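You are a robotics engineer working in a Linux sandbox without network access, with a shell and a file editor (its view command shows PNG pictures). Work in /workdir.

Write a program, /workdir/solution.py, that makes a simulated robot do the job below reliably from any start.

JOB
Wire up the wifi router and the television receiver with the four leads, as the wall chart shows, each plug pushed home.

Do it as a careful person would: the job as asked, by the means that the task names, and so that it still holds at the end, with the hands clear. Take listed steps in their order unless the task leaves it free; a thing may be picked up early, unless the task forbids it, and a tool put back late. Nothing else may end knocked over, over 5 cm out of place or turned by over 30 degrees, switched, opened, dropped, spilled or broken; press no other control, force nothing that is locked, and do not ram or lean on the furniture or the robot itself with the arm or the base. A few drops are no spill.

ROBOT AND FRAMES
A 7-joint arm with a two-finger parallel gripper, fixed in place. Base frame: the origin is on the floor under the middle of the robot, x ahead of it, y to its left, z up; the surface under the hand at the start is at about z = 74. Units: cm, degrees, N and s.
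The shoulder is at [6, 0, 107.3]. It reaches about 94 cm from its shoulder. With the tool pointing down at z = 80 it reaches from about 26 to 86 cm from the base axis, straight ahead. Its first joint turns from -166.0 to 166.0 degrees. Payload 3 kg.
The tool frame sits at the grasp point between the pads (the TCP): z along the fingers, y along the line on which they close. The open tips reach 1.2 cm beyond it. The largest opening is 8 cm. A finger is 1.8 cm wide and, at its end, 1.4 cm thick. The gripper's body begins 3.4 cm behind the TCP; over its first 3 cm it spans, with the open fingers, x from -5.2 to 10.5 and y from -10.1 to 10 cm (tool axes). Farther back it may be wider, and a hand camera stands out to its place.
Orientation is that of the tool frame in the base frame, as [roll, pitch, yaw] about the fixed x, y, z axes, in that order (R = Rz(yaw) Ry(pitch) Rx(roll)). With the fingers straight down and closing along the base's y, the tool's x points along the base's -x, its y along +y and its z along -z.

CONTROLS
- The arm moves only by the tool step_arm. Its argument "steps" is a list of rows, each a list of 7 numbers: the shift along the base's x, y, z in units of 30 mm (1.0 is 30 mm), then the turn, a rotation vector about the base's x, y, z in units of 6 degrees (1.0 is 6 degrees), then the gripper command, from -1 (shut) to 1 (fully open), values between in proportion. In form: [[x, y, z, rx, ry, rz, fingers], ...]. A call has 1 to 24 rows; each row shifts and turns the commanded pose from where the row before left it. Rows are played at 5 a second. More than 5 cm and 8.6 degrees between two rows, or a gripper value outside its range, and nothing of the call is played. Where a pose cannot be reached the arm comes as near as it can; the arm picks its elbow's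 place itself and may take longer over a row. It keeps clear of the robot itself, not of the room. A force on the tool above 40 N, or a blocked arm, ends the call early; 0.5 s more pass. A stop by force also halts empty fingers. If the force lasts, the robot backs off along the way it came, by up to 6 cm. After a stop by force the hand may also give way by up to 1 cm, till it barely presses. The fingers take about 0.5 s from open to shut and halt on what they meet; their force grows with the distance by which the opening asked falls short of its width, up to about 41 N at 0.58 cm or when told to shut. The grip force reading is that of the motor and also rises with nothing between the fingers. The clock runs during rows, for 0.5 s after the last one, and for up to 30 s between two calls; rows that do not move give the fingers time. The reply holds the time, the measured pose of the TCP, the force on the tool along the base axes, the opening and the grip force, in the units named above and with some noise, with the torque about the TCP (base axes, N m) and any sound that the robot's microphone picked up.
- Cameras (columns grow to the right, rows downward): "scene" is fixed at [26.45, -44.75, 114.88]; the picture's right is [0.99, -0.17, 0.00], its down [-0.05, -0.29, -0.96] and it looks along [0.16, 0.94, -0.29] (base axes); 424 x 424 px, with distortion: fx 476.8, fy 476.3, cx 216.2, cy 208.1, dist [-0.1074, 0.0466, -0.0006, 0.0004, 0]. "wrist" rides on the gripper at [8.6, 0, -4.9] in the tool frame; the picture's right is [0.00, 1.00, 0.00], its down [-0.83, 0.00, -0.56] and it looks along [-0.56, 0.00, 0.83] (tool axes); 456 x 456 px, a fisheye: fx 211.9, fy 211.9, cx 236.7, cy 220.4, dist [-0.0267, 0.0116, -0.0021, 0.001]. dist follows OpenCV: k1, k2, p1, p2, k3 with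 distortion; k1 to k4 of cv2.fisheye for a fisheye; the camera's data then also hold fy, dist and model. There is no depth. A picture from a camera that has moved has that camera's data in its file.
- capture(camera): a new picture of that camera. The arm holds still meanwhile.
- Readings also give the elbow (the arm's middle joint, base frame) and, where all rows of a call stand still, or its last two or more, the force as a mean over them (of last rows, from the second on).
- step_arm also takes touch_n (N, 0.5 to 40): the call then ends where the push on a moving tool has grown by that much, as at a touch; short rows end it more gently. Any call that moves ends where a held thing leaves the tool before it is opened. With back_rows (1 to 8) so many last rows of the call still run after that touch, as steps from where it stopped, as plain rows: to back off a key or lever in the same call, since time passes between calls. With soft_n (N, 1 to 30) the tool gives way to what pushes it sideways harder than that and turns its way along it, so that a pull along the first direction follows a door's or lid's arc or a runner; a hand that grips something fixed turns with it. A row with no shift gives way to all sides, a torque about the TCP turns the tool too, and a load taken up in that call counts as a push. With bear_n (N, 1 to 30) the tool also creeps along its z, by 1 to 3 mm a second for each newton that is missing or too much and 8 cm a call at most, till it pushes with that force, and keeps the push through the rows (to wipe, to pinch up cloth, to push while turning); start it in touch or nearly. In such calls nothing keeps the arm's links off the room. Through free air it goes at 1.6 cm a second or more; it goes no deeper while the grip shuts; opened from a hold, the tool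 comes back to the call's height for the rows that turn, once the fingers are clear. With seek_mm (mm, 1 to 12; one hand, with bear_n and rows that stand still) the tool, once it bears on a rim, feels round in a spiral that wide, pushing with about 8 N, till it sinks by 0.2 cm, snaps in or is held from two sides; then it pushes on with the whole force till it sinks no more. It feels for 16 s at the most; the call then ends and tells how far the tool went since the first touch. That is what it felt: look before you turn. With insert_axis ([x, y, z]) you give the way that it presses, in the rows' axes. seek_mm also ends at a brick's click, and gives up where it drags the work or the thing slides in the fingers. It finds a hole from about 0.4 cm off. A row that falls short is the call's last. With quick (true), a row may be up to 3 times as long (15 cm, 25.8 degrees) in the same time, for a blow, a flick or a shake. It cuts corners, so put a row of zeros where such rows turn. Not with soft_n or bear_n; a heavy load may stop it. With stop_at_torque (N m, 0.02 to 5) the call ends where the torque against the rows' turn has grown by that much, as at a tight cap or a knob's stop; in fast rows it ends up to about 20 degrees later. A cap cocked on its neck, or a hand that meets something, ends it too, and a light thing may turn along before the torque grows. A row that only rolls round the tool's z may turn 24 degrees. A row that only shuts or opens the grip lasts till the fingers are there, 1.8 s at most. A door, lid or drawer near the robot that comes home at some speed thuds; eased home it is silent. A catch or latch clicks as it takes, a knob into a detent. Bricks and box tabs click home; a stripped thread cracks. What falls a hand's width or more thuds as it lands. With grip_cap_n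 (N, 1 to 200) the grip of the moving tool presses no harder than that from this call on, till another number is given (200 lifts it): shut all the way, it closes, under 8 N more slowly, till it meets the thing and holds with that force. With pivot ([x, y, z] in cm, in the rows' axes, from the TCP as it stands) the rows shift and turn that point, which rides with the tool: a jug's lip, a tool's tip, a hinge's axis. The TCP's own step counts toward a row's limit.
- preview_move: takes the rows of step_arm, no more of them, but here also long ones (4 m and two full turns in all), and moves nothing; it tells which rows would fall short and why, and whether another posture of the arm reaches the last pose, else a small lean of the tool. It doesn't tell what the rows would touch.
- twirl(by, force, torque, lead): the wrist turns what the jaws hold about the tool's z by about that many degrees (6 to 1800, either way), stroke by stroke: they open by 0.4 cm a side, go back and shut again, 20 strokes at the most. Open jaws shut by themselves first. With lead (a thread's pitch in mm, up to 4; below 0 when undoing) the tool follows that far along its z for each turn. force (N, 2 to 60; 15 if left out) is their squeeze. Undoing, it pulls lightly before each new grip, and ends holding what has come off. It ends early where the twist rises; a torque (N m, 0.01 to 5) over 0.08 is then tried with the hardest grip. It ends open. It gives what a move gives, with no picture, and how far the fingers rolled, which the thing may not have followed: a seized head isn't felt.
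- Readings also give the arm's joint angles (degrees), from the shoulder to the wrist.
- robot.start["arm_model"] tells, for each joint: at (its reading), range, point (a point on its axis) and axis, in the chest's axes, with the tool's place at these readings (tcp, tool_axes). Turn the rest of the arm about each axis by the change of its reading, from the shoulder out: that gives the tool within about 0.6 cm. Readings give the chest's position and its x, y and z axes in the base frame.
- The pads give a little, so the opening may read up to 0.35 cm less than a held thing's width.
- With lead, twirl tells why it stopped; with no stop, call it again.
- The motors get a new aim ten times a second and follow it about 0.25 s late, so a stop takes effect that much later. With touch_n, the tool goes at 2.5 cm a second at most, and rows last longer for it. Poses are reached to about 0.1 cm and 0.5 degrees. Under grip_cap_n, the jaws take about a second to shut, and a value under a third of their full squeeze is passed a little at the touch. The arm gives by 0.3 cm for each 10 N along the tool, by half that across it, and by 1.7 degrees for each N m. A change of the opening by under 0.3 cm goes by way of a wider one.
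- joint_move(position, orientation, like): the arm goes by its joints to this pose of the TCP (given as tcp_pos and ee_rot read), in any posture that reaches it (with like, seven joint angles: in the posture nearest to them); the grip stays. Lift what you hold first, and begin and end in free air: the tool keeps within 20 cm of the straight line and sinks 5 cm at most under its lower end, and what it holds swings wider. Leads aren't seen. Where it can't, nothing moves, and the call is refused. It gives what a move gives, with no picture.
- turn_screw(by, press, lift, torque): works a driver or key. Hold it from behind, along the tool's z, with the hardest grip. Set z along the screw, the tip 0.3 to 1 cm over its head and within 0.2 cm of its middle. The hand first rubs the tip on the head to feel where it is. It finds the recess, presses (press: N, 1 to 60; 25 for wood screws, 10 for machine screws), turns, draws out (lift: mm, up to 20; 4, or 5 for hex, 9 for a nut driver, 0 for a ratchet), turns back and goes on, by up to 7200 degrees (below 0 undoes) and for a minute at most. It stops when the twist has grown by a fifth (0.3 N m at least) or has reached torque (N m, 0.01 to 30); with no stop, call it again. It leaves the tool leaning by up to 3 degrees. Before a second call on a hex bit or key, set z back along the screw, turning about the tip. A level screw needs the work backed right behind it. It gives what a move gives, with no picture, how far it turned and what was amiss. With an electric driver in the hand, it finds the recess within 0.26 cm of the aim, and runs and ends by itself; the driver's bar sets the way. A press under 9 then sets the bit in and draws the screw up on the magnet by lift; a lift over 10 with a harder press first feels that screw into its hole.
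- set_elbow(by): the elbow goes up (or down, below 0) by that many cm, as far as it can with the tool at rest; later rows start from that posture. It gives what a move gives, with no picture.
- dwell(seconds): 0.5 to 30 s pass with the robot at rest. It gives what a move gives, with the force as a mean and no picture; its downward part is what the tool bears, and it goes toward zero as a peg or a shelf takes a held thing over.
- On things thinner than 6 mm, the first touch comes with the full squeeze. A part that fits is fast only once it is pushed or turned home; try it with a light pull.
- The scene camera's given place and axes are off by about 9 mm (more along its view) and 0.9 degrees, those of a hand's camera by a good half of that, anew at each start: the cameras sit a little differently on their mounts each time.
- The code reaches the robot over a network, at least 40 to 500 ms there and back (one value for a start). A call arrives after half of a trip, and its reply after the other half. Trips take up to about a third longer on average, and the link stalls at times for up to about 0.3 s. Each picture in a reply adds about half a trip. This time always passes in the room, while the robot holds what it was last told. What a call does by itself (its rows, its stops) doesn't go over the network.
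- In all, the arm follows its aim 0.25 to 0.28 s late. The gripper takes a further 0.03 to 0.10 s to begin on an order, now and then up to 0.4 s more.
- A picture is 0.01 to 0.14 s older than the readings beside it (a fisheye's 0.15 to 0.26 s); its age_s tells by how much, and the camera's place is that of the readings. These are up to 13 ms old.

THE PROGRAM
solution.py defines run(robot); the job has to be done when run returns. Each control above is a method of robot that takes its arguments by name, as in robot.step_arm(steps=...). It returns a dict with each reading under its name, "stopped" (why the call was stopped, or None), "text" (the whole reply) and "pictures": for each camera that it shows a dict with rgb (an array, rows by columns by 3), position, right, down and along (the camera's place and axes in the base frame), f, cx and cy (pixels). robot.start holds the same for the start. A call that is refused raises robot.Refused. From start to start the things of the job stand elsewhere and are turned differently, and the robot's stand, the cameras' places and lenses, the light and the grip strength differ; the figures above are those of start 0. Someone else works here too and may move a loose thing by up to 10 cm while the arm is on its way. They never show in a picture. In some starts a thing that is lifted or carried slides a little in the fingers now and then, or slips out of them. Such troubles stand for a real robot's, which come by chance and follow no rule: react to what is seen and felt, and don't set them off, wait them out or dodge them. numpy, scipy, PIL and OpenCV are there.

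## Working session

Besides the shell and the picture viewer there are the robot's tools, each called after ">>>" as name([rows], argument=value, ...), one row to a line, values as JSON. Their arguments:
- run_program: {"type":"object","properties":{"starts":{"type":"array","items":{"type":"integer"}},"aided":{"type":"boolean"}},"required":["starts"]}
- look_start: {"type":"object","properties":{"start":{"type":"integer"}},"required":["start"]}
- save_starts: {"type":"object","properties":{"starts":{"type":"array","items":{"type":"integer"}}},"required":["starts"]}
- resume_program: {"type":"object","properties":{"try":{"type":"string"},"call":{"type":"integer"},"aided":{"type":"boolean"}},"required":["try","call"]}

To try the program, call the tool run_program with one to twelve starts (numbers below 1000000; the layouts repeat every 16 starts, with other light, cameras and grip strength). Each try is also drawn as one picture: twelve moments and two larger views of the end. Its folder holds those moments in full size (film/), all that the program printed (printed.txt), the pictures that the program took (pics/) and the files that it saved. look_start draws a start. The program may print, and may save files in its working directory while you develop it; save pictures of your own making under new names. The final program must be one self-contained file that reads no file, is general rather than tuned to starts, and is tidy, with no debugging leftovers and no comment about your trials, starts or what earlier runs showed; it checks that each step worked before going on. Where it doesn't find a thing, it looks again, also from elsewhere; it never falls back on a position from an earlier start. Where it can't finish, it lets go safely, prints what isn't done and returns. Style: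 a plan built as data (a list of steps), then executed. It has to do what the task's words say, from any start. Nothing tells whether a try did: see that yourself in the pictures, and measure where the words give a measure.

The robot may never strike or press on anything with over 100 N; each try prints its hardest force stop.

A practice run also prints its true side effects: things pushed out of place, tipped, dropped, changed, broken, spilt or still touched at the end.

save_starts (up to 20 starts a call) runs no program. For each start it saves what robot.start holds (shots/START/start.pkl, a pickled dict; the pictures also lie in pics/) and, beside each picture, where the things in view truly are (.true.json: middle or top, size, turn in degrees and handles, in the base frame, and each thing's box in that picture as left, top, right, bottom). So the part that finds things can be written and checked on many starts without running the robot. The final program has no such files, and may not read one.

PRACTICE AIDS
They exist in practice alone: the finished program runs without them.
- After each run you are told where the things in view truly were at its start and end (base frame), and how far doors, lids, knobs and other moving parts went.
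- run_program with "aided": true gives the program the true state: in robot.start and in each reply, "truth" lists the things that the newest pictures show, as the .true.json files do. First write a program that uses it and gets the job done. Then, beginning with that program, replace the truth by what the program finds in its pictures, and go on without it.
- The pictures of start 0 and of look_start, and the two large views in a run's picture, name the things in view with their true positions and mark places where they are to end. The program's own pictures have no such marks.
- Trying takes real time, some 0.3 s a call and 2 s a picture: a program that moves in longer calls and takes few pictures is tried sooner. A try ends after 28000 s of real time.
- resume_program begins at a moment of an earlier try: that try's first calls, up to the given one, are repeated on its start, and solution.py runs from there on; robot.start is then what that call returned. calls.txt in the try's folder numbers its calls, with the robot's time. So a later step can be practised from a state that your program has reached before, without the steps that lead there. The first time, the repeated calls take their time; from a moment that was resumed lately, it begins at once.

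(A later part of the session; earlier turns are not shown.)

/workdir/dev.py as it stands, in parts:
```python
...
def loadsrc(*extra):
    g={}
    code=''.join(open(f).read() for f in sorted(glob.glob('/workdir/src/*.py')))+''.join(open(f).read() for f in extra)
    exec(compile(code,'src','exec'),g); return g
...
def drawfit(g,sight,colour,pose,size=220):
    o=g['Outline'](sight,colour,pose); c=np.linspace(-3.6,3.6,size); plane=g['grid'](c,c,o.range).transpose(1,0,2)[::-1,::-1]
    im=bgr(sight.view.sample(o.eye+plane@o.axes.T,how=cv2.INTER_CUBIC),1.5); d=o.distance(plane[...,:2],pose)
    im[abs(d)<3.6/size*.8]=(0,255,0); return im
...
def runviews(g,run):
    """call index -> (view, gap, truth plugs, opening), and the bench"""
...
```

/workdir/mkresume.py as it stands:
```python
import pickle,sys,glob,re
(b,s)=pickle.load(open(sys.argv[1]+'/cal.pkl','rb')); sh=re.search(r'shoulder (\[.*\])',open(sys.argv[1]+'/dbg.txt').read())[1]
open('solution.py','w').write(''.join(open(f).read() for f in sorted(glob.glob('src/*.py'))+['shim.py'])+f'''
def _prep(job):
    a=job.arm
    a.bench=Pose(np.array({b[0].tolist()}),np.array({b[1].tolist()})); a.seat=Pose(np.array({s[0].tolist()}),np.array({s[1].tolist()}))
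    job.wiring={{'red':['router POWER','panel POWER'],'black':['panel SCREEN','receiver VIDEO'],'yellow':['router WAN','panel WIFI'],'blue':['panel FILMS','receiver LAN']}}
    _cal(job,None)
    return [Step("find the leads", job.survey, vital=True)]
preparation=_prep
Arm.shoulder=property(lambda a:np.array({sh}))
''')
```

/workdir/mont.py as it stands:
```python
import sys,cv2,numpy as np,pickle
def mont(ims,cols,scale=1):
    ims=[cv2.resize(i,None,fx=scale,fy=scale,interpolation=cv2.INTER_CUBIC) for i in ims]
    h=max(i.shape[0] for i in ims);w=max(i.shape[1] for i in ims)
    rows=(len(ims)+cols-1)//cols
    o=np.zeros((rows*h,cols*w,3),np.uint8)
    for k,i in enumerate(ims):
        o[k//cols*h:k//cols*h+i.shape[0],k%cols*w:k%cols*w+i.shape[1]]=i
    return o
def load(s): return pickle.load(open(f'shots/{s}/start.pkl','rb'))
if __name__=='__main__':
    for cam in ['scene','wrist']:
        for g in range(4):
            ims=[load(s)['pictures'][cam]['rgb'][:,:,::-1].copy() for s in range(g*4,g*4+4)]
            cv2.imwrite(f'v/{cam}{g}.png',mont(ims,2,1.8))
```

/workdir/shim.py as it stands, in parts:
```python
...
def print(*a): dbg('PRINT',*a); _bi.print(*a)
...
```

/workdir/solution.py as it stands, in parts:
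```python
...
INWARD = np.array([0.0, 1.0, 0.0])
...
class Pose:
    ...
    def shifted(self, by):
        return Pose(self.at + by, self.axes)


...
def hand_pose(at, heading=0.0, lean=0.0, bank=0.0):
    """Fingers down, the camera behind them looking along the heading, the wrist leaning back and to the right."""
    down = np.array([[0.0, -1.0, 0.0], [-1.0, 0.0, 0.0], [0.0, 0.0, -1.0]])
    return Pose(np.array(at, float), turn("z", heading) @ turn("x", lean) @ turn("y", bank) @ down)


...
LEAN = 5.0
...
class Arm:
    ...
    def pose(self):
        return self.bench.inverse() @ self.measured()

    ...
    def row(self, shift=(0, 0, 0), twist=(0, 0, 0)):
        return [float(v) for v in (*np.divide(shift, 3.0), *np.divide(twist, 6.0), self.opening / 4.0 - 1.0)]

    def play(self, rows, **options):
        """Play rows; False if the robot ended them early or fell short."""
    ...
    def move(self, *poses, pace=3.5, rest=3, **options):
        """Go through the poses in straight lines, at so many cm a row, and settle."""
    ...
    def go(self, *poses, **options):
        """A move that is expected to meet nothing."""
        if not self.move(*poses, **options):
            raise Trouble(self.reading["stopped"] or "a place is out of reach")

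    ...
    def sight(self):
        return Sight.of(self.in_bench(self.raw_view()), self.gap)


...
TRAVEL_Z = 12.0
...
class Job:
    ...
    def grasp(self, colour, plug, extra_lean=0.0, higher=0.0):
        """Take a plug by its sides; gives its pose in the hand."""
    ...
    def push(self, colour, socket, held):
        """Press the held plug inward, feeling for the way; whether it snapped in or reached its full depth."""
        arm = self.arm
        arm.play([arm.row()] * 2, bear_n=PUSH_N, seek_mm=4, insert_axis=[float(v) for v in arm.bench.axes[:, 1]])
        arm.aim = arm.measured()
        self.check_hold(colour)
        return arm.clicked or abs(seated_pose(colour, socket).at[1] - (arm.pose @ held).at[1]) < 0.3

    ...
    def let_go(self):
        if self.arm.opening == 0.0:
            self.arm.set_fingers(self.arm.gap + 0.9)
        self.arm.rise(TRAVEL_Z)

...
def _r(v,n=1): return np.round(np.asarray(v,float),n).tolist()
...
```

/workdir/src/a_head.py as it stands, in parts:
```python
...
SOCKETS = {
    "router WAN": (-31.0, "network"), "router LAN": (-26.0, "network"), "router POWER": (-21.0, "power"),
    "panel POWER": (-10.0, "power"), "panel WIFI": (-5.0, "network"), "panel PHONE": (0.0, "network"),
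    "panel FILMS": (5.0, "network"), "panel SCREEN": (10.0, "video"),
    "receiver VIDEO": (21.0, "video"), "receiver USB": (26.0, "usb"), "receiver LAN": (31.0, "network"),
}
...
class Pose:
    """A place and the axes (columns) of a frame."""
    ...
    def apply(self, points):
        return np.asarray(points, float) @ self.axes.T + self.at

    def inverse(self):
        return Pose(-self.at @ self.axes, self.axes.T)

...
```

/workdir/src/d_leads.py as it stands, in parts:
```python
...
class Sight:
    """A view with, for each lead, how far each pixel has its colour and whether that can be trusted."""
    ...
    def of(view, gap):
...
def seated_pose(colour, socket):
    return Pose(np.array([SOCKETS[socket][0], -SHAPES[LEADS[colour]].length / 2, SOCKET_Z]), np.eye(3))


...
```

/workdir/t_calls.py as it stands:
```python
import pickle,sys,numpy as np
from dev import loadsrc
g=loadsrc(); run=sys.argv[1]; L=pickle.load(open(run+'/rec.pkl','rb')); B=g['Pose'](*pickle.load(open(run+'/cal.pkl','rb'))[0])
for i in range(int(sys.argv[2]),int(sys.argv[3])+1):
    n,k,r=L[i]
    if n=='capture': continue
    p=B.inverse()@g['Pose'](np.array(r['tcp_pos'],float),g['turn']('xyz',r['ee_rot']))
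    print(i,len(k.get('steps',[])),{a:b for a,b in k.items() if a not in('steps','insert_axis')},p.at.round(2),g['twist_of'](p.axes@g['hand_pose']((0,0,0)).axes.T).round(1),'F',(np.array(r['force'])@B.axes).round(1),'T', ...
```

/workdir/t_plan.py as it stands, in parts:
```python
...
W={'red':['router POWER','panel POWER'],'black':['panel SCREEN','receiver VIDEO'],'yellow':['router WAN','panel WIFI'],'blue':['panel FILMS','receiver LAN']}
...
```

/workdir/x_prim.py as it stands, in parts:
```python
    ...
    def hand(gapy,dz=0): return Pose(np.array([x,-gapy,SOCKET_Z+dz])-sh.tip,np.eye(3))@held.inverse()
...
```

View /workdir/runs/028_start273/film.png

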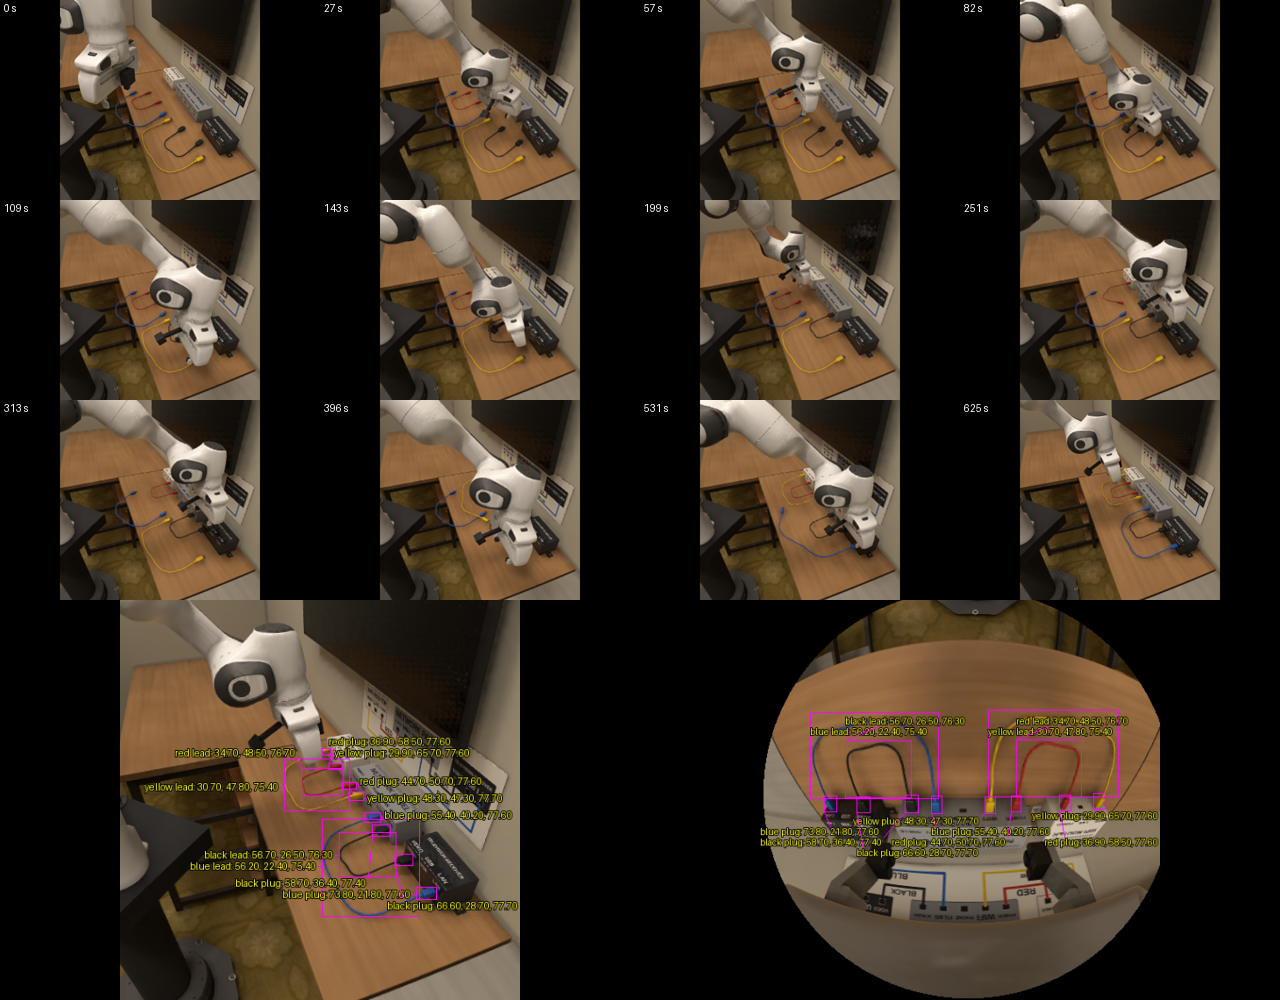

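```bash
cd /workdir; cat t_droop.py; cat > t_final.py <<'E'
from dev import *
import glob
g=loadsrc(); globals().update(g)
rows=[]
for run in sorted(sum([glob.glob(a) for a in sys.argv[1:]],[])):
    L=pickle.load(open(run+'/rec.pkl','rb'))
    T=[r['truth'] for _,_,r in L if 'truth' in r and r.get('pictures')]
    if not T: continue
    B=Pose(*pickle.load(open(run+'/cal.pkl','rb'))[0]); last={}
    for t in T:
        for o in t:
            if o['name'].endswith('plug'):
                p=B.inverse().apply(o['centre'])
                if p[2]>3 and p[1]>-2.2:
                    s=min(SOCKETS,key=lambda n:abs(SOCKETS[n][0]-p[0])); last[s]=(o['name'],p,o.get('tilt'),o.get('yaw'))
    y0=np.median([v[1][1] for v in last.values()]); z0=np.median([v[1][2] for v in last.values()])
    print(run[5:],' '.join('%s %+.2f %+.2f %s|'%(n[:3],p[1]-y0,p[2]-z0,t) for s,(n,p,t,y) in last.items() if n[:3]=='bla' or abs((t or 90)-90)>2))
E
python t_final.py 'runs/024_*' 'runs/01[0-9]_*' 2>&1 | tail -70
```

```text
from dev import *
g=loadsrc(); globals().update(g)
R={}
for run in sys.argv[1:]:
    V,B=runviews(g,run); prev=None
    for k,(v,gap,T) in V.items():
        if not 1.1<gap<2.15 or k<40: continue
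        T=[t for t in T if np.linalg.norm(t[1]-v.hand.at)<2]
        if not T: prev=None; continue
        c,at,_,tilt=T[0]
        if v.hand.at[2]<2.2:
            held=Pose(v.hand.inverse().apply(at)*[1,0,1],hand_pose((0,0,0),0,LEAN).axes.T); prev=(k,c,droop(Sight.of(v,gap),c,held),tilt)
        elif prev and prev[1]==c and k-prev[0]<8 and v.hand.at[2]>6:
            d=droop(Sight.of(v,gap),c,held); R.setdefault(c,[]).append((prev[2],d,tilt-prev[3],run[-2:],k)); prev=None
for c,r in R.items():
    a=np.array([x[:3] for x in r]); e=a[:,1]-a[:,0]-a[:,2]
    print(c,len(r),'first',np.percentile(a[:,0],[0,50,100]),'second',np.percentile(a[:,1]-a[:,2],[0,50,100]),'diff',np.percentile(e,[0,10,50,90,100]).round(1),[x for x in r if abs(x[2])>3])
010_start1 bla -0.14 +0.00 90| bla -0.14 +0.00 89|
010_start11 bla -0.07 +0.00 90| bla -0.07 +0.00 89|
Traceback (most recent call last):
  File "/workdir/t_final.py", line 9, in <module>
    B=Pose(*pickle.load(open(run+'/cal.pkl','rb'))[0]); last={}
                        ~~~~^^^^^^^^^^^^^^^^^^^^^
FileNotFoundError: [Errno 2] No such file or directory: 'runs/010_start14/cal.pkl'
```

```bash
cd /workdir; sed -i "s/    if not T: continue/    if not T or not os.path.exists(run+'\/cal.pkl'): continue/; s/^import glob/import glob,os/" t_final.py; sed -i "s/    L=pickle.load/    if not os.path.exists(run+'\/rec.pkl'): continue\n    L=pickle.load/" t_final.py; python t_final.py 'runs/024_*' 'runs/01[0-9]_*' 2>&1 | tail -70
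```

```text
010_start1 bla -0.14 +0.00 90| bla -0.14 +0.00 89|
010_start11 bla -0.07 +0.00 90| bla -0.07 +0.00 89|
010_start15 bla -0.07 +0.00 90| bla -0.15 +0.00 89|
010_start2 bla -0.10 +0.00 90| bla -0.09 +0.00 89|
010_start8 bla -0.14 +0.00 90| bla -0.14 +0.00 90|
010_start9 red -0.08 -0.10 93| bla -0.06 +0.00 90| bla -0.06 +0.00 89|
011_start16 bla -0.13 +0.00 90| bla -0.06 +0.10 88|
011_start19 bla -0.07 +0.00 89| bla -0.07 +0.00 89|
011_start20 bla -0.13 +0.00 89| bla -0.13 +0.00 89|
011_start21 bla -0.20 +0.10 88| bla -0.13 +0.00 90|
011_start22 bla -0.14 +0.00 90| bla -0.14 +0.00 89|
011_start23 bla -0.00 +0.00 90| bla -0.07 +0.10 88|
011_start24 bla -0.14 +0.00 90| bla -0.14 +0.00 89|
011_start26 bla -0.07 +0.00 89| bla -0.07 +0.00 89|
011_start27 bla -0.14 +0.00 90| bla -0.14 +0.00 89|
011_start28 bla -0.14 +0.00 90| bla -0.14 +0.00 89|
011_start29 bla -0.12 +0.00 90| bla -0.12 +0.00 90|
011_start30 bla -0.13 +0.00 89| bla -0.13 +0.00 89|
012_start41 bla -0.21 -0.05 94| bla -0.21 -0.15 95|
024_start10 bla -0.07 +0.00 90| bla -0.07 +0.00 89|
024_start11 bla -0.14 +0.00 89| bla -0.14 +0.00 89|
024_start13 bla -0.11 +0.00 89| bla -0.11 +0.10 88|
024_start14 bla -0.07 +0.00 89| bla -0.14 +0.00 89|
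024_start15 bla -0.08 +0.00 90| bla -0.09 +0.10 89|
024_start2 bla -0.07 +0.00 90| bla -0.07 +0.10 88|
024_start27 bla -0.14 +0.00 89| bla -0.14 +0.00 89|
024_start30 bla -0.14 +0.05 88| bla -0.14 -0.05 89|
024_start4 bla -0.11 -0.05 89| bla -0.18 +0.05 89|
024_start43 bla -0.13 +0.00 90| bla -0.13 +0.00 90|
024_start6 bla -0.13 +0.00 89| bla -0.13 +0.10 88|
024_start8 bla -0.14 +0.00 89| bla -0.14 +0.10 88|
```

```bash
cd /workdir; cat dev.py | head -80; cat t_low.py t_pitch.py; sed -n 44,60p runs/028_start273/calls.txt; python t_calls.py runs/028_start273 47 56
```

```text
import glob,json,sys,pickle,io,contextlib
from mont import mont
def loadsrc(*extra):
    g={}
    code=''.join(open(f).read() for f in sorted(glob.glob('/workdir/src/*.py')))+''.join(open(f).read() for f in extra)
    exec(compile(code,'src','exec'),g); return g
import cv2,numpy as np
def loadrec(path):
    L=pickle.load(open(path+'/rec.pkl','rb'))
    for _,_,r in L:
        for p in r['pictures'].values(): p['rgb']=cv2.imdecode(p['rgb'],cv2.IMREAD_UNCHANGED)
    return L
class Replay:
    Refused=KeyError
    def __init__(s,L): s.L=L; s.i=0; s.start=L[0][2]
    def __getattr__(s,name):
        def call(**k):
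            s.i+=1
            if s.i>=len(s.L): raise StopIteration
            assert s.L[s.i][0]==name,(s.i,name,s.L[s.i][0]); return s.L[s.i][2]
        return call
def bgr(rgb,gain=1): return np.clip(rgb[:,:,::-1]*gain,0,255).astype(np.uint8).copy()
def loadviews(g,path):
    d=pickle.load(open(path+'/views.pkl','rb')); B=g['Pose'](*d['bench']); out=[]
    for v in d['views']:
        T=[(t['name'].split()[0],B.inverse().apply(t['centre']),None if t.get('yaw') is None else t['yaw']+45,t.get('tilt')) for t in v['truth'] or [] if 'plug' in t['name']]
        out.append((g['View'](v['rgb'].astype(np.float32),v['lens'],g['Pose'](*v['pose']),g['Pose'](*v['hand'])),v['gap'],T))
    return out
def drawfit(g,sight,colour,pose,size=220):
    o=g['Outline'](sight,colour,pose); c=np.linspace(-3.6,3.6,size); plane=g['grid'](c,c,o.range).transpose(1,0,2)[::-1,::-1]
    im=bgr(sight.view.sample(o.eye+plane@o.axes.T,how=cv2.INTER_CUBIC),1.5); d=o.distance(plane[...,:2],pose)
    im[abs(d)<3.6/size*.8]=(0,255,0); return im
def ang(g,p): return np.round(g['Rotation'].from_matrix(p.axes).as_euler('ZXY',degrees=True),1)
def runviews(g,run):
    """call index -> (view, gap, truth plugs, opening), and the bench"""
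    L=loadrec(run); B,S=(g['Pose'](*p) for p in pickle.load(open(run+'/cal.pkl','rb'))); into=B.inverse(); out={}; last=L[0][2]
    for i,(n,k,r) in enumerate(L):
        if n=='capture' and 'wrist' in r['pictures']:
            hand=into@g['Pose'](np.array(last['tcp_pos'],float),g['turn']('xyz',last['ee_rot'])); v=g['View'].of(r['pictures']['wrist'])
            T=[(t['name'].split()[0],into.apply(t['centre']),None if t.get('yaw') is None else t['yaw']+45,t.get('tilt')) for t in r.get('truth') or [] if 'plug' in t['name']]
            out[i]=(g['replace'](v,pose=into@v.pose@S,hand=hand),last['finger_gap'],T)
        elif 'tcp_pos' in r: last=r
    return out,B
def surveys(V):
    """groups of 7 survey call indices"""
    ks=[k for k,(v,gap,T) in V.items() if gap>7.5 and 13<v.hand.at[2]<18 and (abs(v.hand.at[1]+5)<.6 or abs(v.hand.at[1]+19)<.6) and k>20]
    return [ks[i:i+7] for i in range(0,len(ks),7)]
import pickle,sys,glob,numpy as np
from dev import loadsrc
g=loadsrc(); out=[]
for run in sorted(glob.glob('runs/01[35]_start*/rec.pkl')):
    run=run[:-8]; L=pickle.load(open(run+'/rec.pkl','rb')); B=g['Pose'](*pickle.load(open(run+'/cal.pkl','rb'))[0])
    for i,(n,k,r) in enumerate(L[:-1]):
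        if n=='step_arm' and k.get('touch_n') and 1.2<r['finger_gap']<1.7 and abs(k['steps'][0][6]+0.625)<.01 and r['tcp_pos'][2]<75.9:
            out.append((r['tcp_pos'][2],r['force'][2],bool(r['stopped']),L[i+1][2]['finger_gap'],L[i+1][2]['force'][2],round(B.at[2],2)))
for o in sorted(out): print(o,end=' ')
import pickle,sys,re,numpy as np,cv2
from dev import loadsrc
g=loadsrc(); globals().update({k:v for k,v in g.items() if not k.startswith('__')})
for run in sys.argv[1:]:
    try: L=pickle.load(open(run+'/rec.pkl','rb')); S=pickle.load(open(run+'/scenes.pkl','rb')); cal=pickle.load(open(run+'/cal.pkl','rb'))
    except Exception as e: print(run,e); continue
    B,seat=Pose(*cal[0]),Pose(*cal[1]); lines=open(run+'/dbg.txt').read().split('\n')
    def sight(i):
        r=L[i][2]; p=dict(r['pictures']['wrist']); p['rgb']=cv2.imdecode(p['rgb'],cv2.IMREAD_UNCHANGED)
        q=L[i-1][2]; hand=Pose(np.array(q['tcp_pos'],float),turn('xyz',q['ee_rot'])); v=View.of(p,hand); into=B.inverse()
        return Sight.of(replace(v,pose=into@v.pose@seat,hand=into@hand),q['finger_gap'])
    for k,l in enumerate(lines):
        m=re.match(r'\[(\d+) \d+s\] plug (\w+) (\d)',l)
        if not m: continue
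        n,c,e=int(m[1]),m[2],int(m[3])
        nxt=[x for x in lines[k+1:k+5] if ' push ' in x or ' scene ' in x]
        if not nxt or ' push ' not in nxt[0]: continue
        sc=[s for i,s in S if i<n and isinstance(s,dict)][-1]; plug=Pose(*sc[c][1][e])
        caps=[i for i in range(n-6,n+1) if L[i][0]=='capture'][-3:]
        seen,ov=fit_plug([sight(i) for i in caps],c,plug,(1,1,0.3,6,6,20))
        a=Rotation.from_matrix(seen.axes).as_euler('ZXY',degrees=True); a0=Rotation.from_matrix(plug.axes).as_euler('ZXY',degrees=True)
        d=eval(nxt[0][nxt[0].rindex('['):])
        print(run[5:],c,n,'%.1f %.1f %.2f %.1f'%(a0[1],a[1],seen.at[2]-SHAPES[LEADS[c]].height/2,a[2]),'%.2f'%min(ov),*d,'True True' in nxt[0],flush=True)
44 77.2 s step_arm
45 79.9 s step_arm
46 82.2 s step_arm
47 83.8 s step_arm
48 89.3 s step_arm
49 91.5 s step_arm
50 93.5 s step_arm
51 95.5 s step_arm
52 100.4 s step_arm
53 101.9 s step_arm
54 103.1 s step_arm
55 104.8 s step_arm
56 106.0 s step_arm
57 109.1 s step_arm
58 109.3 s capture
59 112.1 s step_arm
60 112.3 s capture
47 3 {} [14.79 -8.87  1.55] [ 5.2  1.1 20. ] F [ 0.1 -0.8 -0.2] T [0.01 0.03 0.02] 2.02 None
48 14 {'touch_n': 4.0} [ 9.99 -7.44  6.91] [4.9 0.3 0.4] F [0.1 0.5 0.4] T [-0.04  0.01  0.  ] 2.01 None
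49 4 {'touch_n': 4.0} [10.08 -4.42  4.51] [ 5.3  0.1 -0.1] F [-0.4  0.8 -0.6] T [ 0.01 -0.02  0.  ] 2.01 None
50 6 {'touch_n': 4.0} [10.1  -3.4   4.56] [ 5.3  0.1 -0.1] F [ 0.8 -0.2 -0.7] T [0.01 0.01 0.01] 2.01 None
51 5 {'touch_n': 2.5} [10.01 -2.39  4.44] [ 4.6 -0.2 -0.1] F [-0.3 -0.3 -1.7] T [-0.04 -0.    0.01] 2.02 stopped in row 5: the force on the tool changed by as much as was asked; the commanded pose now lies on the row's line, as far along as the tool got
52 2 {'bear_n': 18.0, 'seek_mm': 4} [10.   -1.69  4.53] [3.8 1.2 0.1] F [-0.8 -0.3  0.3] T [-0.08  0.08  0.02] 2.02 stopped in row 2: it sank and bears again, or is held from two sides; the commanded pose is now the measured one
53 3 {} [10.   -1.69  4.53] [3.9 1.2 0.1] F [-1.   0.4 -0.9] T [ 0.01  0.   -0.02] 2.92 None
54 2 {} [ 9.94 -1.69  8.36] [4.  1.1 0.1] F [-0.6 -0.4 -0.4] T [ 0.03  0.01 -0.02] 2.92 None
55 3 {} [ 9.94 -1.66  8.38] [4.  1.1 0.1] F [-0.4  0.7  0.4] T [ 0.01  0.01 -0.01] 8.05 None
56 2 {} [10.06 -4.93 12.05] [4.2 1.2 0.1] F [-0.3 -0.  -0.4] T [-0.03  0.04 -0.01] 8.05 None
```

```bash
cd /workdir; cat > t_tilt.py <<'E'
from t_plan import *
# t_tilt.py run colour : pitch and height of the seated plugs of a lead in each survey
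for run in sys.argv[2:]:
  colour=sys.argv[1]; V,B=runviews(g,run); S=[(n,s) for n,s in pickle.load(open(run+'/scenes.pkl','rb')) if isinstance(s,dict)]; out={0:[],1:[]}
  for n,s in S:
    ks=[k for k in V if k<=n][-7:]; sights=[Sight.of(*V[k][:2]) for k in ks]
    for e in (0,1):
        if s[colour][2][e]:
            h=seated_pose(colour,W[colour][e]); lead=s[colour][0][::-1 if e else 1]
            out[e].append('%.1f'%np.mean(lead[9:20,2]))
  print(run,out); del V
E
python t_tilt.py black runs/028_start273 runs/028_start272 runs/028_start274; python - <<'E'
import sys; sys.argv=['x']
from t_plan import *
ims=[]
for run in ('runs/028_start273','runs/028_start274'):
    V,B=runviews(g,run); S=[(n,s) for n,s in pickle.load(open(run+'/scenes.pkl','rb')) if isinstance(s,dict) and s['black'][2][0]]
    for n,s in S[:3]+S[-1:]:
        ks=[k for k in V if k<=n][-7:]; h=seated_pose('black','panel SCREEN')
        k=min(ks,key=lambda k:abs(V[k][0].hand.at[0]+12)); ims.append(drawfit(g,Sight.of(*V[k][:2]),'black',h,330))
cv2.imwrite('v/a.png',mont(ims,4))
E
```

```text
runs/028_start273 {0: ['2.4', '2.6', '2.6', '2.6', '2.6', '2.6', '2.6', '2.6'], 1: ['3.3', '3.3', '3.3', '3.3', '3.3', '3.2', '3.3']}
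runs/028_start272 {0: ['2.5', '2.6', '2.7', '2.6', '2.7', '2.7', '2.7', '2.6', '2.7', '2.6'], 1: ['3.2', '3.2', '3.2', '3.2', '3.2', '3.2', '3.1', '3.2', '3.1']}
runs/028_start274 {0: ['3.3', '3.3', '3.3', '3.3', '3.3', '3.3', '3.3', '3.3', '3.3', '3.3', '3.3', '3.3'], 1: ['3.2', '3.2', '3.2', '3.2', '3.2', '3.2', '3.2', '3.2', '3.2', '3.2', '3.2']}
```

View /workdir/v/a.png

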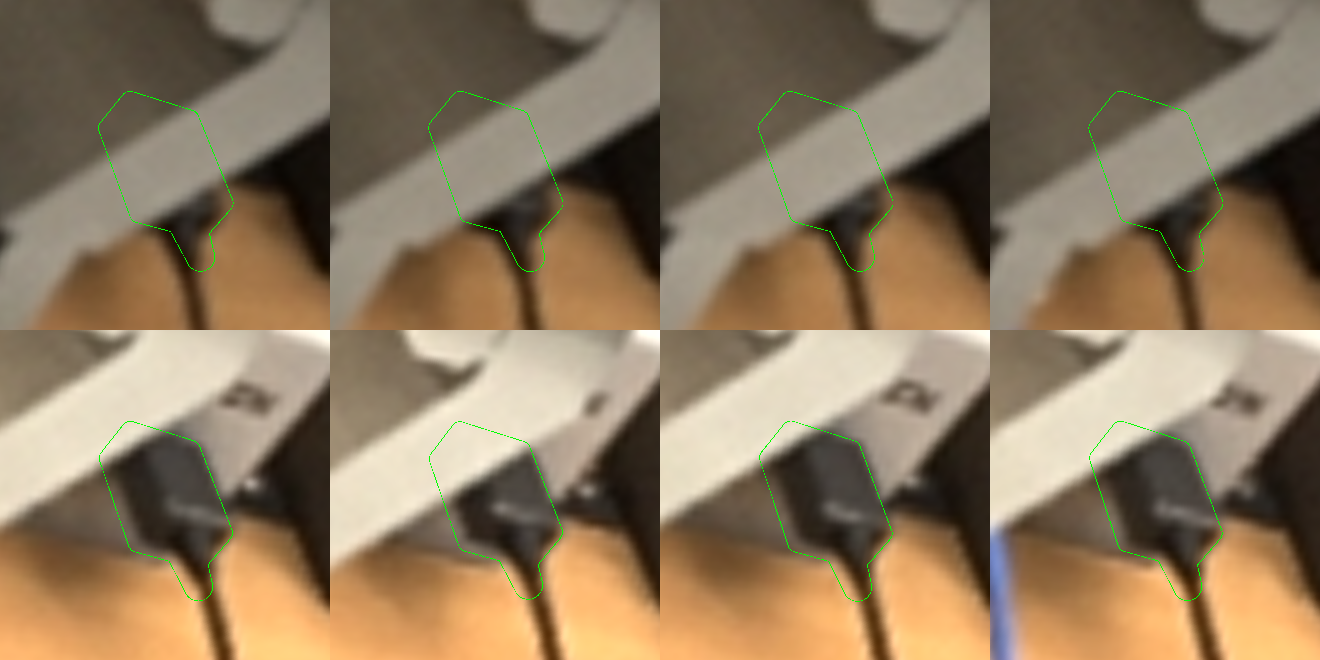

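```bash
cd /workdir; grep -v scene runs/012_start41/dbg.txt | cut -c1-200 | head -30; python - <<'E'
import sys; sys.argv=['x']
from t_plan import *
V,B=runviews(g,'runs/012_start41'); last=None
for k,(v,gap,T) in V.items():
    s=[(np.round(t[1],2).tolist(),t[3]) for t in T if t[0]=='black']
    if s!=last and len(s)==2: print(k,round(gap,1),v.hand.at.round(2),s); last=s
E
```

```text
bench [52.86, 51.8, 73.99] shoulder [3.5, -69.8]
[43 83s] plug red 1 [-12.1, -11.1] 5.0 err ([-0.04, 0.1, 0.04], 0, 90)
[53 109s] push panel POWER True True 1.23 [-0.02, -0.0, -0.06]
[76 154s] plug red 0 [-23.4, -11.5] 39.0 err ([-0.01, 0.04, 0.04], 0, 90)
FAULT drop red router POWER
PRINT red lead: the red plug is not squarely in the fingers; looking again
[105 211s] plug red 0 [-23.8, -9.1] 36.0 err ([-0.09, 0.06, 0.04], 1, 90)
[115 237s] push router POWER True True 1.18 [-0.01, -0.0, 0.03]
[137 278s] plug black 0 [14.1, -11.6] -9.0 err ([-0.01, 0.31, 0.04], 0, 90)
[147 315s] push panel SCREEN False False 1.96 [-0.02, 0.38, 0.28]
[152 327s] push panel SCREEN True True 1.96 [0.02, 0.49, 0.37]
[175 370s] plug black 1 [25.1, -12.3] -48.0 err ([0.19, 0.22, 0.04], -1, 90)
FAULT pitch black receiver VIDEO
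   by [0.0, 0.0, 0.0, -14.0, 0.0, 0.0]
[185 401s] push receiver VIDEO True True 2.0 [-0.0, 0.12, -0.4]
[208 442s] plug yellow 0 [5.1, -12.3] -1.0 err ([0.03, -0.13, 0.04], 0, 90)
FAULT pull yellow router WAN
[216 475s] SLID? gap 1.51 held [-0.16, -0.0, 0.91] true-held [-0.03, 0.17, -0.24] 111
[220 492s] push router WAN False False 1.51 [-0.01, -0.58, -0.37]
[225 517s] push router WAN False False 1.51 [-0.03, -1.19, 0.4]
[230 538s] push router WAN False False 1.52 [0.06, -0.46, -0.14]
LAY yellow
PRINT yellow lead: the yellow plug does not go into router WAN; looking again
[256 589s] plug yellow 0 [-30.9, -8.4] -1.0 err ([-0.03, -0.1, 0.04], 0, 90)
FAULT offset yellow router WAN
   by [0.0, -0.46, 0.27, 0.0, 0.0, 0.0]
[262 602s] SLID? gap 1.51 held [0.27, 0.0, 0.48] true-held [0.07, 0.58, -0.21] 90
[266 613s] push router WAN True True 1.5 [-0.01, -0.48, 0.24]
[288 652s] plug yellow 1 [6.3, -15.9] -59.0 err ([-0.13, -0.05, -0.06], 0, 90)
FAULT drop yellow panel WIFI
3 8.0 [  0.16 -12.84  17.02] [([14.1, -11.92, 0.61], 90), ([24.99, -13.62, 0.61], 90)]
141 2.0 [ 14.01 -11.72   1.72] [([14.03, -11.85, 0.71], 91), ([24.99, -13.62, 0.61], 90)]
143 2.0 [ 9.98 -7.52  6.83] [([10.0, -7.68, 5.81], 91), ([24.7, -13.19, 0.61], 90)]
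157 8.0 [ 35.96 -19.01  15.48] [([10.0, -1.74, 3.41], 96), ([24.92, -12.56, 0.61], 90)]
179 2.0 [ 24.94 -12.51   1.65] [([10.0, -1.74, 3.41], 95), ([24.92, -12.56, 0.71], 90)]
181 2.0 [21.13 -7.67  7.12] [([10.0, -1.74, 3.41], 95), ([21.1, -7.75, 6.21], 90)]
190 8.0 [ 36.15 -18.89  16.11] [([10.0, -1.74, 3.41], 94), ([21.03, -1.74, 3.41], 96)]
216 1.5 [-30.99  -7.24   7.15] [([10.0, -1.74, 3.41], 94), ([21.03, -1.74, 3.41], 95)]
354 8.0 [ 36.29 -19.24  16.19] [([10.0, -1.74, 3.51], 94), ([21.03, -1.74, 3.41], 95)]
```

```bash
cd /workdir; cat > t_drooped.py <<'E'
import pickle,glob,os,numpy as np,re
for run in sorted(glob.glob('runs/0[12]*')):
    if not os.path.exists(run+'/scenes.pkl'): continue
    S=[(n,s) for n,s in pickle.load(open(run+'/scenes.pkl','rb')) if isinstance(s,dict)]
    for c in ('black','red','yellow','blue'):
        for e in (0,1):
            h=[(n,round(float(np.mean(s[c][0][::-1 if e else 1][9:20,2])),1),all(s[c][2])) for n,s in S if s[c][2][e]]
            if h and h[-1][1]<(2.95 if c in('black','red') else 2.3): print(run[5:],c,e,'first' if not h[0][2] else 'second',h[0][0],[x[1] for x in h])
E
python t_drooped.py
```

```text
010_start9 red 0 second 103 [2.7, 2.7, 2.7, 2.7, 2.7, 2.8, 2.8, 2.7, 2.7]
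012_start23 red 0 second 134 [2.6, 2.6, 2.6, 2.6, 2.7, 2.7, 2.7, 2.6, 2.7, 2.7, 2.7, 2.7, 2.7]
012_start41 black 0 first 169 [2.5, 2.6, 2.6, 2.6, 2.6, 2.6, 2.6, 2.6, 2.6, 2.6]
012_start41 black 1 second 202 [2.5, 2.5, 2.5, 2.5, 2.5, 2.6, 2.6, 2.6, 2.6]
012_start42 black 1 second 267 [2.5, 2.5, 2.5, 2.5, 2.5, 2.5, 2.5, 2.5]
012_start43 red 0 second 113 [2.6, 2.6, 2.5, 2.6, 2.6, 2.5, 2.5, 2.6, 2.6, 2.6, 2.6, 2.5, 2.6, 2.6, 2.6, 2.5, 2.6, 2.5, 2.6]
013_start62 red 1 first 198 [2.8, 2.8, 2.8, 2.8, 2.8, 2.8, 2.8, 2.8, 2.8]
014_start59 red 0 second 14 [3.3, 3.3, 3.2, 3.3, 3.1, 3.1, 3.1, 3.0, 3.0, 3.0, 3.0, 2.9]
015_start33 black 1 second 121 [2.4, 2.5, 2.5, 2.5, 2.5, 2.5, 2.5, 2.5, 2.5]
015_start50 black 1 second 99 [2.5, 2.5, 2.5, 2.4, 2.5, 2.6, 2.5, 2.7, 2.7, 2.7, 2.7]
015_start75 black 0 second 184 [2.5, 2.5, 2.5, 2.5, 2.5, 2.5, 2.5, 2.5, 2.5, 2.6, 2.6, 2.6, 2.6]
015_start75 red 0 second 99 [3.1, 3.1, 3.1, 3.1, 3.1, 3.1, 3.1, 3.0, 3.1, 2.9, 2.9, 2.9, 2.9, 2.9, 2.9, 2.9]
015_start91 red 0 second 98 [3.2, 3.2, 3.2, 3.2, 3.2, 3.2, 3.1, 3.2, 3.2, 3.2, 3.2, 3.2, 3.2, 3.2, 3.2, 3.2, 3.2, 3.2, 3.2, 3.2, 3.2, 3.2, 3.0, 3.0, 3.0, 2.9, 3.0, 3.1, 3.2, 3.2, 3.1, 3.0, 3.0, 2.9, 2.9, 2.9, 2.9, 2.9, 2.9, 2.9, 2.9, 2.9]
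020_start104 red 1 second 243 [2.9, 2.9, 2.9, 2.9, 2.9, 2.9, 2.9, 2.9]
020_start111 black 0 first 136 [2.5, 2.6, 2.6, 2.6, 2.6, 2.6, 2.6, 2.6]
020_start111 black 1 second 169 [2.5, 2.5, 2.5, 2.5, 2.5, 2.5, 2.5]
021_start132 black 0 first 136 [2.0, 2.4, 2.6, 2.6, 2.6, 2.6, 2.6, 2.6, 2.6, 2.6]
021_start134 black 1 first 136 [2.6, 2.7, 2.7, 2.7, 2.7, 2.7, 2.7, 2.7, 2.7, 2.7]
021_start138 black 0 first 136 [2.7, 2.7, 2.7, 2.7, 2.7, 2.7, 2.7, 2.7, 2.7]
021_start138 black 1 second 169 [2.4, 2.4, 2.4, 2.4, 2.4, 2.4, 2.4, 2.4]
023_start203 black 0 first 168 [2.5, 2.6, 2.8, 2.8, 2.9, 2.8, 2.8, 2.8, 2.8]
023_start203 red 1 first 76 [2.8, 2.9, 2.9, 2.9, 2.9, 2.9, 2.9, 2.9, 2.9, 2.9, 2.9, 2.9]
025_start235 red 0 second 42 [3.2, 3.2, 3.2, 3.2, 3.2, 3.2, 3.2, 3.2, 3.2, 3.2, 3.2, 3.2, 3.2, 3.2, 3.2, 3.2, 3.2, 3.2, 3.1, 3.1, 3.1, 3.1, 3.0, 3.0, 3.0, 3.0, 2.9]
025_start235 red 1 second 42 [3.2, 3.2, 3.2, 3.2, 3.2, 3.1, 3.2, 3.2, 3.2, 3.2, 3.2, 3.2, 3.2, 3.2, 3.2, 3.2, 3.2, 3.1, 3.1, 3.0, 3.0, 3.0, 3.0, 2.9, 2.9, 2.9, 2.9]
028_start272 black 0 first 136 [2.5, 2.6, 2.7, 2.6, 2.7, 2.7, 2.7, 2.6, 2.7, 2.6]
028_start273 black 0 first 70 [2.4, 2.6, 2.6, 2.6, 2.6, 2.6, 2.6, 2.6]
```

```bash
cd /workdir; for r in 010_start9 012_start23 012_start42 012_start43 013_start62 015_start33 015_start50 015_start75 020_start111 021_start132 021_start134 021_start138 023_start203; do echo == $r; grep -h "push\|PRESS" runs/$r/dbg.txt | grep "SCREEN\|VIDEO\|POWER" | cut -c1-120; done; python - <<'E'
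import pickle
L=pickle.load(open('runs/028_start273/rec.pkl','rb'))
for i in (51,52,53): print(i,L[i][2]['text'],'\n')
L=pickle.load(open('runs/028_start274/rec.pkl','rb'))
for i,(n,k,r) in enumerate(L[:200]):
    if 'seek_mm' in k: print(i,L[i][2]['text'],'\n')
E
```

```text
== 010_start9
== 012_start23
[53 95s] push panel POWER True True 1.23 [-0.05, 0.42, -0.21]
[115 209s] push router POWER True True 1.23 [-0.05, -0.05, -0.2]
[150 273s] push receiver VIDEO True True 2.04 [-0.03, 0.12, -0.0]
[183 336s] push panel SCREEN True True 2.04 [-0.08, 0.35, -0.44]
== 012_start42
[53 99s] push panel POWER True True 1.23 [-0.06, -0.06, -0.04]
PRESS panel POWER 0.04999999999999982 0.5499999999999998
[98 187s] push panel POWER True False 1.24 [-0.08, 0.01, 0.05]
[154 297s] push router POWER True True 1.23 [-0.05, 0.19, 0.04]
[217 408s] push panel SCREEN True True 2.0 [-0.03, 0.24, -0.02]
[250 469s] push receiver VIDEO True True 2.06 [-0.03, 0.2, -0.18]
== 012_start43
[53 102s] push panel POWER True True 1.21 [0.18, -0.3, -0.3]
[86 166s] push router POWER False False 1.22 [0.16, -0.32, -0.37]
[91 190s] push router POWER False False 1.22 [0.08, -0.86, 0.46]
[96 206s] push router POWER True True 1.22 [0.14, -0.02, -0.18]
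[259 524s] push receiver VIDEO True True 2.01 [0.14, 0.19, -0.03]
PRESS receiver VIDEO -0.20000000000000007 0.34999999999999987
[304 612s] push receiver VIDEO True False 2.02 [0.12, 0.01, 0.06]
[337 676s] push panel SCREEN True True 2.01 [0.14, -0.17, 0.47]
== 013_start62
[51 94s] push receiver VIDEO True True 2.04 [-0.03, 0.13, -0.01]
[105 194s] push panel SCREEN True True 2.01 [-0.04, 0.06, -0.04]
PRESS receiver VIDEO -0.22499999999999976 -0.1749999999999997
[127 240s] push receiver VIDEO True False 2.04 [-0.08, -0.04, 0.05]
[182 354s] push panel POWER True True 1.23 [-0.04, 0.09, -0.12]
[212 414s] push router POWER True True 1.22 [-0.07, -0.09, 0.01]
== 015_start33
[51 95s] push panel SCREEN True True 2.0 [0.02, 0.3, -0.04]
[104 198s] push receiver VIDEO True True 1.97 [0.04, 0.1, -0.13]
PRESS panel SCREEN -0.22499999999999976 -0.19999999999999973
[126 244s] push panel SCREEN True False 2.0 [-0.04, -0.01, 0.07]
[157 303s] push router POWER True True 1.19 [0.03, 0.04, -0.03]
[188 362s] push panel POWER True True 1.2 [-0.01, 0.09, 0.05]
== 015_start50
[51 99s] push panel SCREEN True True 2.01 [-0.1, 0.14, 0.03]
[82 162s] push receiver VIDEO True True 2.02 [-0.09, 0.17, -0.14]
[113 222s] push panel POWER True True 1.19 [-0.11, -0.05, 0.03]
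[144 290s] push router POWER True True 1.21 [-0.12, -0.11, 0.03]
== 015_start75
[51 100s] push panel POWER True True 1.18 [0.05, 0.0, -0.05]
[82 162s] push router POWER True True 1.2 [0.07, 0.0, 0.15]
[137 280s] push receiver VIDEO True True 2.01 [0.03, 0.1, 0.01]
[167 340s] push panel SCREEN True True 2.0 [0.1, 0.08, -0.09]
== 020_start111
[52 106s] push router POWER True True 1.21 [0.09, 0.01, -0.0]
[85 174s] push panel POWER True True 1.2 [0.1, 0.02, 0.02]
[118 241s] push panel SCREEN True True 1.99 [0.08, 0.17, 0.02]
[151 327s] push receiver VIDEO True True 1.97 [0.15, 0.09, 0.25]
== 021_start132
[52 90s] push panel POWER True True 1.21 [-0.02, 0.01, 0.05]
[85 148s] push router POWER True True 1.21 [-0.01, 0.03, 0.02]
[118 216s] push panel SCREEN True False 1.97 [0.07, -0.23, -0.03]
PRESS panel SCREEN 0.3 0.5750000000000011
[142 263s] push panel SCREEN True True 2.0 [-0.06, 0.24, 0.22]
[175 321s] push receiver VIDEO True True 2.0 [-0.0, 0.14, -0.03]
== 021_start134
[52 98s] push router POWER True True 1.22 [0.12, 0.06, -0.0]
[85 162s] push panel POWER True True 1.25 [0.11, -0.02, -0.02]
[118 221s] push receiver VIDEO True True 2.04 [0.09, 0.13, -0.11]
[151 283s] push panel SCREEN True True 2.02 [0.09, 0.2, -0.01]
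== 021_start138
[52 97s] push panel POWER True True 1.23 [0.06, 0.02, -0.0]
[85 160s] push router POWER True True 1.18 [0.02, -0.02, 0.05]
[118 220s] push panel SCREEN True True 1.99 [0.01, 0.17, -0.05]
[151 285s] push receiver VIDEO True True 1.98 [0.03, -0.01, -0.12]
== 023_start203
[58 99s] push panel POWER True True 1.22 [-0.04, 0.04, -0.04]
[91 157s] push router POWER True True 1.21 [-0.04, -0.04, 0.02]
[150 285s] push panel SCREEN True False 1.96 [0.02, -0.1, 0.26]
[183 344s] push receiver VIDEO True True 2.03 [-0.04, 0.15, -0.04]
PRESS panel SCREEN 0.3 0.3750000000000008
[207 389s] push panel SCREEN True True 2.01 [-0.02, 0.37, 0.09]
51 time_s: 95.5
tcp_pos: [58.29, 35.95, 78.43]
ee_rot: [-179.8, 4.6, -135.1]
force: [-0.4, 0.0, -1.7]
ft_torque: [-0.03, 0.03, 0.01]
finger_gap: 2.02
gripper_force: 28.2
joint angles: [31.0, 38.5, 3.4, 110.4, -3.0, 26.7, -8.8]
elbow: [28.16, 13.56, 126.77]
joints allow a turn about the tool's z of: [160.0, -230.0]
chest position: [-0.01, 0.0, 107.28]
chest axes: [[1.0, 0.0, 0.0], [0.0, 1.0, 0.0], [0.0, 0.0, 1.0]]
stopped in row 5: the force on the tool changed by as much as was asked; the commanded pose now lies on the row's line, as far along as the tool got 

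52 time_s: 100.4
tcp_pos: [58.78, 36.45, 78.52]
ee_rot: [178.8, 3.8, -135.0]
force: [-0.8, 0.4, 0.3]
mean force: [-7.36, -4.61, 0.76]
ft_torque: [0.0, 0.11, 0.02]
finger_gap: 2.02
gripper_force: 27.6
joint angles: [29.8, 39.5, 4.7, 108.0, -2.1, 29.1, -10.0]
elbow: [28.85, 13.72, 126.73]
joints allow a turn about the tool's z of: [160.0, -230.0]
the tool went since the first touch: [0.4, 0.42, 0.08]
chest position: [-0.01, 0.0, 107.28]
chest axes: [[1.0, 0.0, 0.0], [0.0, 1.0, 0.0], [0.0, 0.0, 1.0]]
heard: snap
stopped in row 2: it sank and bears again, or is held from two sides; the commanded pose is now the measured one 

53 time_s: 101.9
tcp_pos: [58.78, 36.45, 78.52]
ee_rot: [178.8, 3.9, -135.0]
force: [-0.4, 1.0, -0.9]
mean force: [-0.11, -0.1, 0.18]
ft_torque: [0.01, -0.01, -0.02]
finger_gap: 2.92
gripper_force: 0.1
joint angles: [29.8, 39.5, 4.6, 108.0, -2.1, 29.1, -10.0]
elbow: [28.85, 13.72, 126.73]
joints allow a turn about the tool's z of: [160.0, -230.0]
chest position: [-0.01, 0.0, 107.28]
chest axes: [[1.0, 0.0, 0.0], [0.0, 1.0, 0.0], [0.0, 0.0, 1.0]] 

52 time_s: 92.0
tcp_pos: [51.57, 43.42, 78.56]
ee_rot: [179.9, 3.9, -134.6]
force: [0.1, 0.0, 0.4]
mean force: [-6.3, -5.52, 1.5]
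ft_torque: [0.01, -0.01, 0.03]
finger_gap: 2.03
gripper_force: 28.4
joint angles: [34.9, 38.2, 8.4, 111.0, -10.4, 27.7, 5.1]
elbow: [26.67, 15.84, 127.12]
joints allow a turn about the tool's z of: [150.0, -240.0]
the tool went since the first touch: [0.44, 0.48, 0.03]
chest position: [-0.01, 0.0, 107.3]
chest axes: [[1.0, 0.0, 0.0], [0.0, 1.0, 0.0], [0.0, 0.0, 1.0]]
heard: snap
stopped in row 2: it sank and bears again, or is held from two sides; the commanded pose is now the measured one 

85 time_s: 152.1
tcp_pos: [59.47, 35.73, 78.48]
ee_rot: [180.0, 3.7, -134.9]
force: [-0.2, -1.0, -0.4]
mean force: [-7.06, -5.35, 1.31]
ft_torque: [-0.01, -0.06, -0.01]
finger_gap: 1.99
gripper_force: 27.8
joint angles: [23.4, 40.2, 10.3, 107.4, -11.5, 29.7, -4.2]
elbow: [29.84, 11.78, 126.08]
joints allow a turn about the tool's z of: [160.0, -230.0]
the tool went since the first touch: [0.49, 0.56, 0.05]
chest position: [-0.01, 0.0, 107.3]
chest axes: [[1.0, 0.0, 0.0], [0.0, 1.0, 0.0], [0.0, 0.0, 1.0]]
heard: snap
stopped in row 2: it sank and bears again, or is held from two sides; the commanded pose is now the measured one 

118 time_s: 213.7
tcp_pos: [37.36, 57.47, 78.56]
ee_rot: [179.3, 4.2, -135.1]
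force: [-1.0, -0.9, -1.6]
mean force: [-6.62, -4.6, -0.23]
ft_torque: [-0.01, 0.01, 0.04]
finger_gap: 1.21
gripper_force: 28.1
joint angles: [46.2, 42.3, 15.6, 104.6, -20.7, 31.4, 29.9]
elbow: [23.03, 21.15, 125.54]
joints allow a turn about the tool's z of: [130.0, -260.0]
the tool went since the first touch: [0.4, 0.39, 0.02]
chest position: [-0.01, 0.0, 107.3]
chest axes: [[1.0, 0.0, 0.0], [0.0, 1.0, 0.0], [0.0, 0.0, 1.0]]
heard: snap
stopped in row 2: it sank and bears again, or is held from two sides; the commanded pose is now the measured one 

151 time_s: 274.9
tcp_pos: [29.52, 65.26, 78.49]
ee_rot: [-179.6, 3.8, -135.2]
force: [-0.3, -0.5, -1.0]
mean force: [-5.75, -6.06, 0.17]
ft_torque: [0.01, -0.03, 0.01]
finger_gap: 1.22
gripper_force: 28.1
joint angles: [59.6, 47.5, 12.2, 93.4, -17.8, 37.6, 36.8]
elbow: [19.09, 25.59, 122.64]
joints allow a turn about the tool's z of: [120.0, -270.0]
the tool went since the first touch: [0.42, 0.47, 0.04]
chest position: [-0.01, 0.0, 107.3]
chest axes: [[1.0, 0.0, 0.0], [0.0, 1.0, 0.0], [0.0, 0.0, 1.0]]
heard: snap
stopped in row 2: it sank and bears again, or is held from two sides; the commanded pose is now the measured one 
```

```bash
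cd /workdir; grep "scene\|push" runs/028_start273/dbg.txt | cut -c1-60 | head; python mkresume.py runs/028_start273; cat >> solution.py <<'E'

def _tilts(job,tag):
    a=job.arm; a.go(hand_pose((15,-12,14),0,5)); a.sight()
    for t in a.robot.truth or []:
        if t['name']=='black plug': print(tag,_r(a.bench.inverse().apply(t['centre']),2),t.get('tilt'),t.get('yaw'))
def _run(robot):
    job=Job(robot); _prep(job); a=job.arm
    _tilts(job,'before')
    for socket in ('panel SCREEN','receiver VIDEO'):
        plug=seated_pose('black',socket)
        a.go(hand_pose((plug.at[0],-5.0,TRAVEL_Z),0,LEAN),rest=0)
        held=job.grasp('black',plug); p0=a.pose; out=[]
        for k in range(1,15):
            a.move(p0.shifted(-0.05*k*INWARD),rest=0); a.play([a.row()]*3)
            F=np.array(a.reading.get('mean force',a.reading['force']))@a.bench.axes
            h=[l for l in a.reading['text'].splitlines() if l.startswith('heard')]
            out.append('%.2f:%.1f%s'%(p0.at[1]-a.pose.at[1],F[1],h or ''))
        print(socket,' '.join(out))
        a.clicked=False; r=job.push('black',socket,held); print('push',r,a.clicked)
        job.let_go(); _tilts(job,'after '+socket)
E
```

```text
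[37 63s] scene red -19,-15,0.7/14,0,-3 -9,-12,0.6/14,0,1 | b
[52 100s] push panel SCREEN True True 2.02 [-0.02, 0.14, 0.0
[70 127s] scene red -19,-15,0.7/14,1,-4 -9,-12,0.7/14,1,6 | 
[85 165s] push receiver VIDEO True True 2.0 [-0.0, 0.19, 0.0
[103 191s] scene red -19,-15,0.6/14,1,-2 -9,-12,0.7/14,1,2 |
[118 228s] push router POWER True True 1.24 [-0.04, 0.02, -0
[136 254s] scene red IN -8,-11,0.6/-38,1,7 | bla IN IN | yel
[151 289s] push panel POWER True True 1.24 [-0.04, 0.01, 0.0
[169 316s] scene red IN IN | bla IN IN | yel 7,-13,0.8/9,2,-
[186 371s] push router WAN True True 1.53 [-0.06, -0.04, 0.0
```

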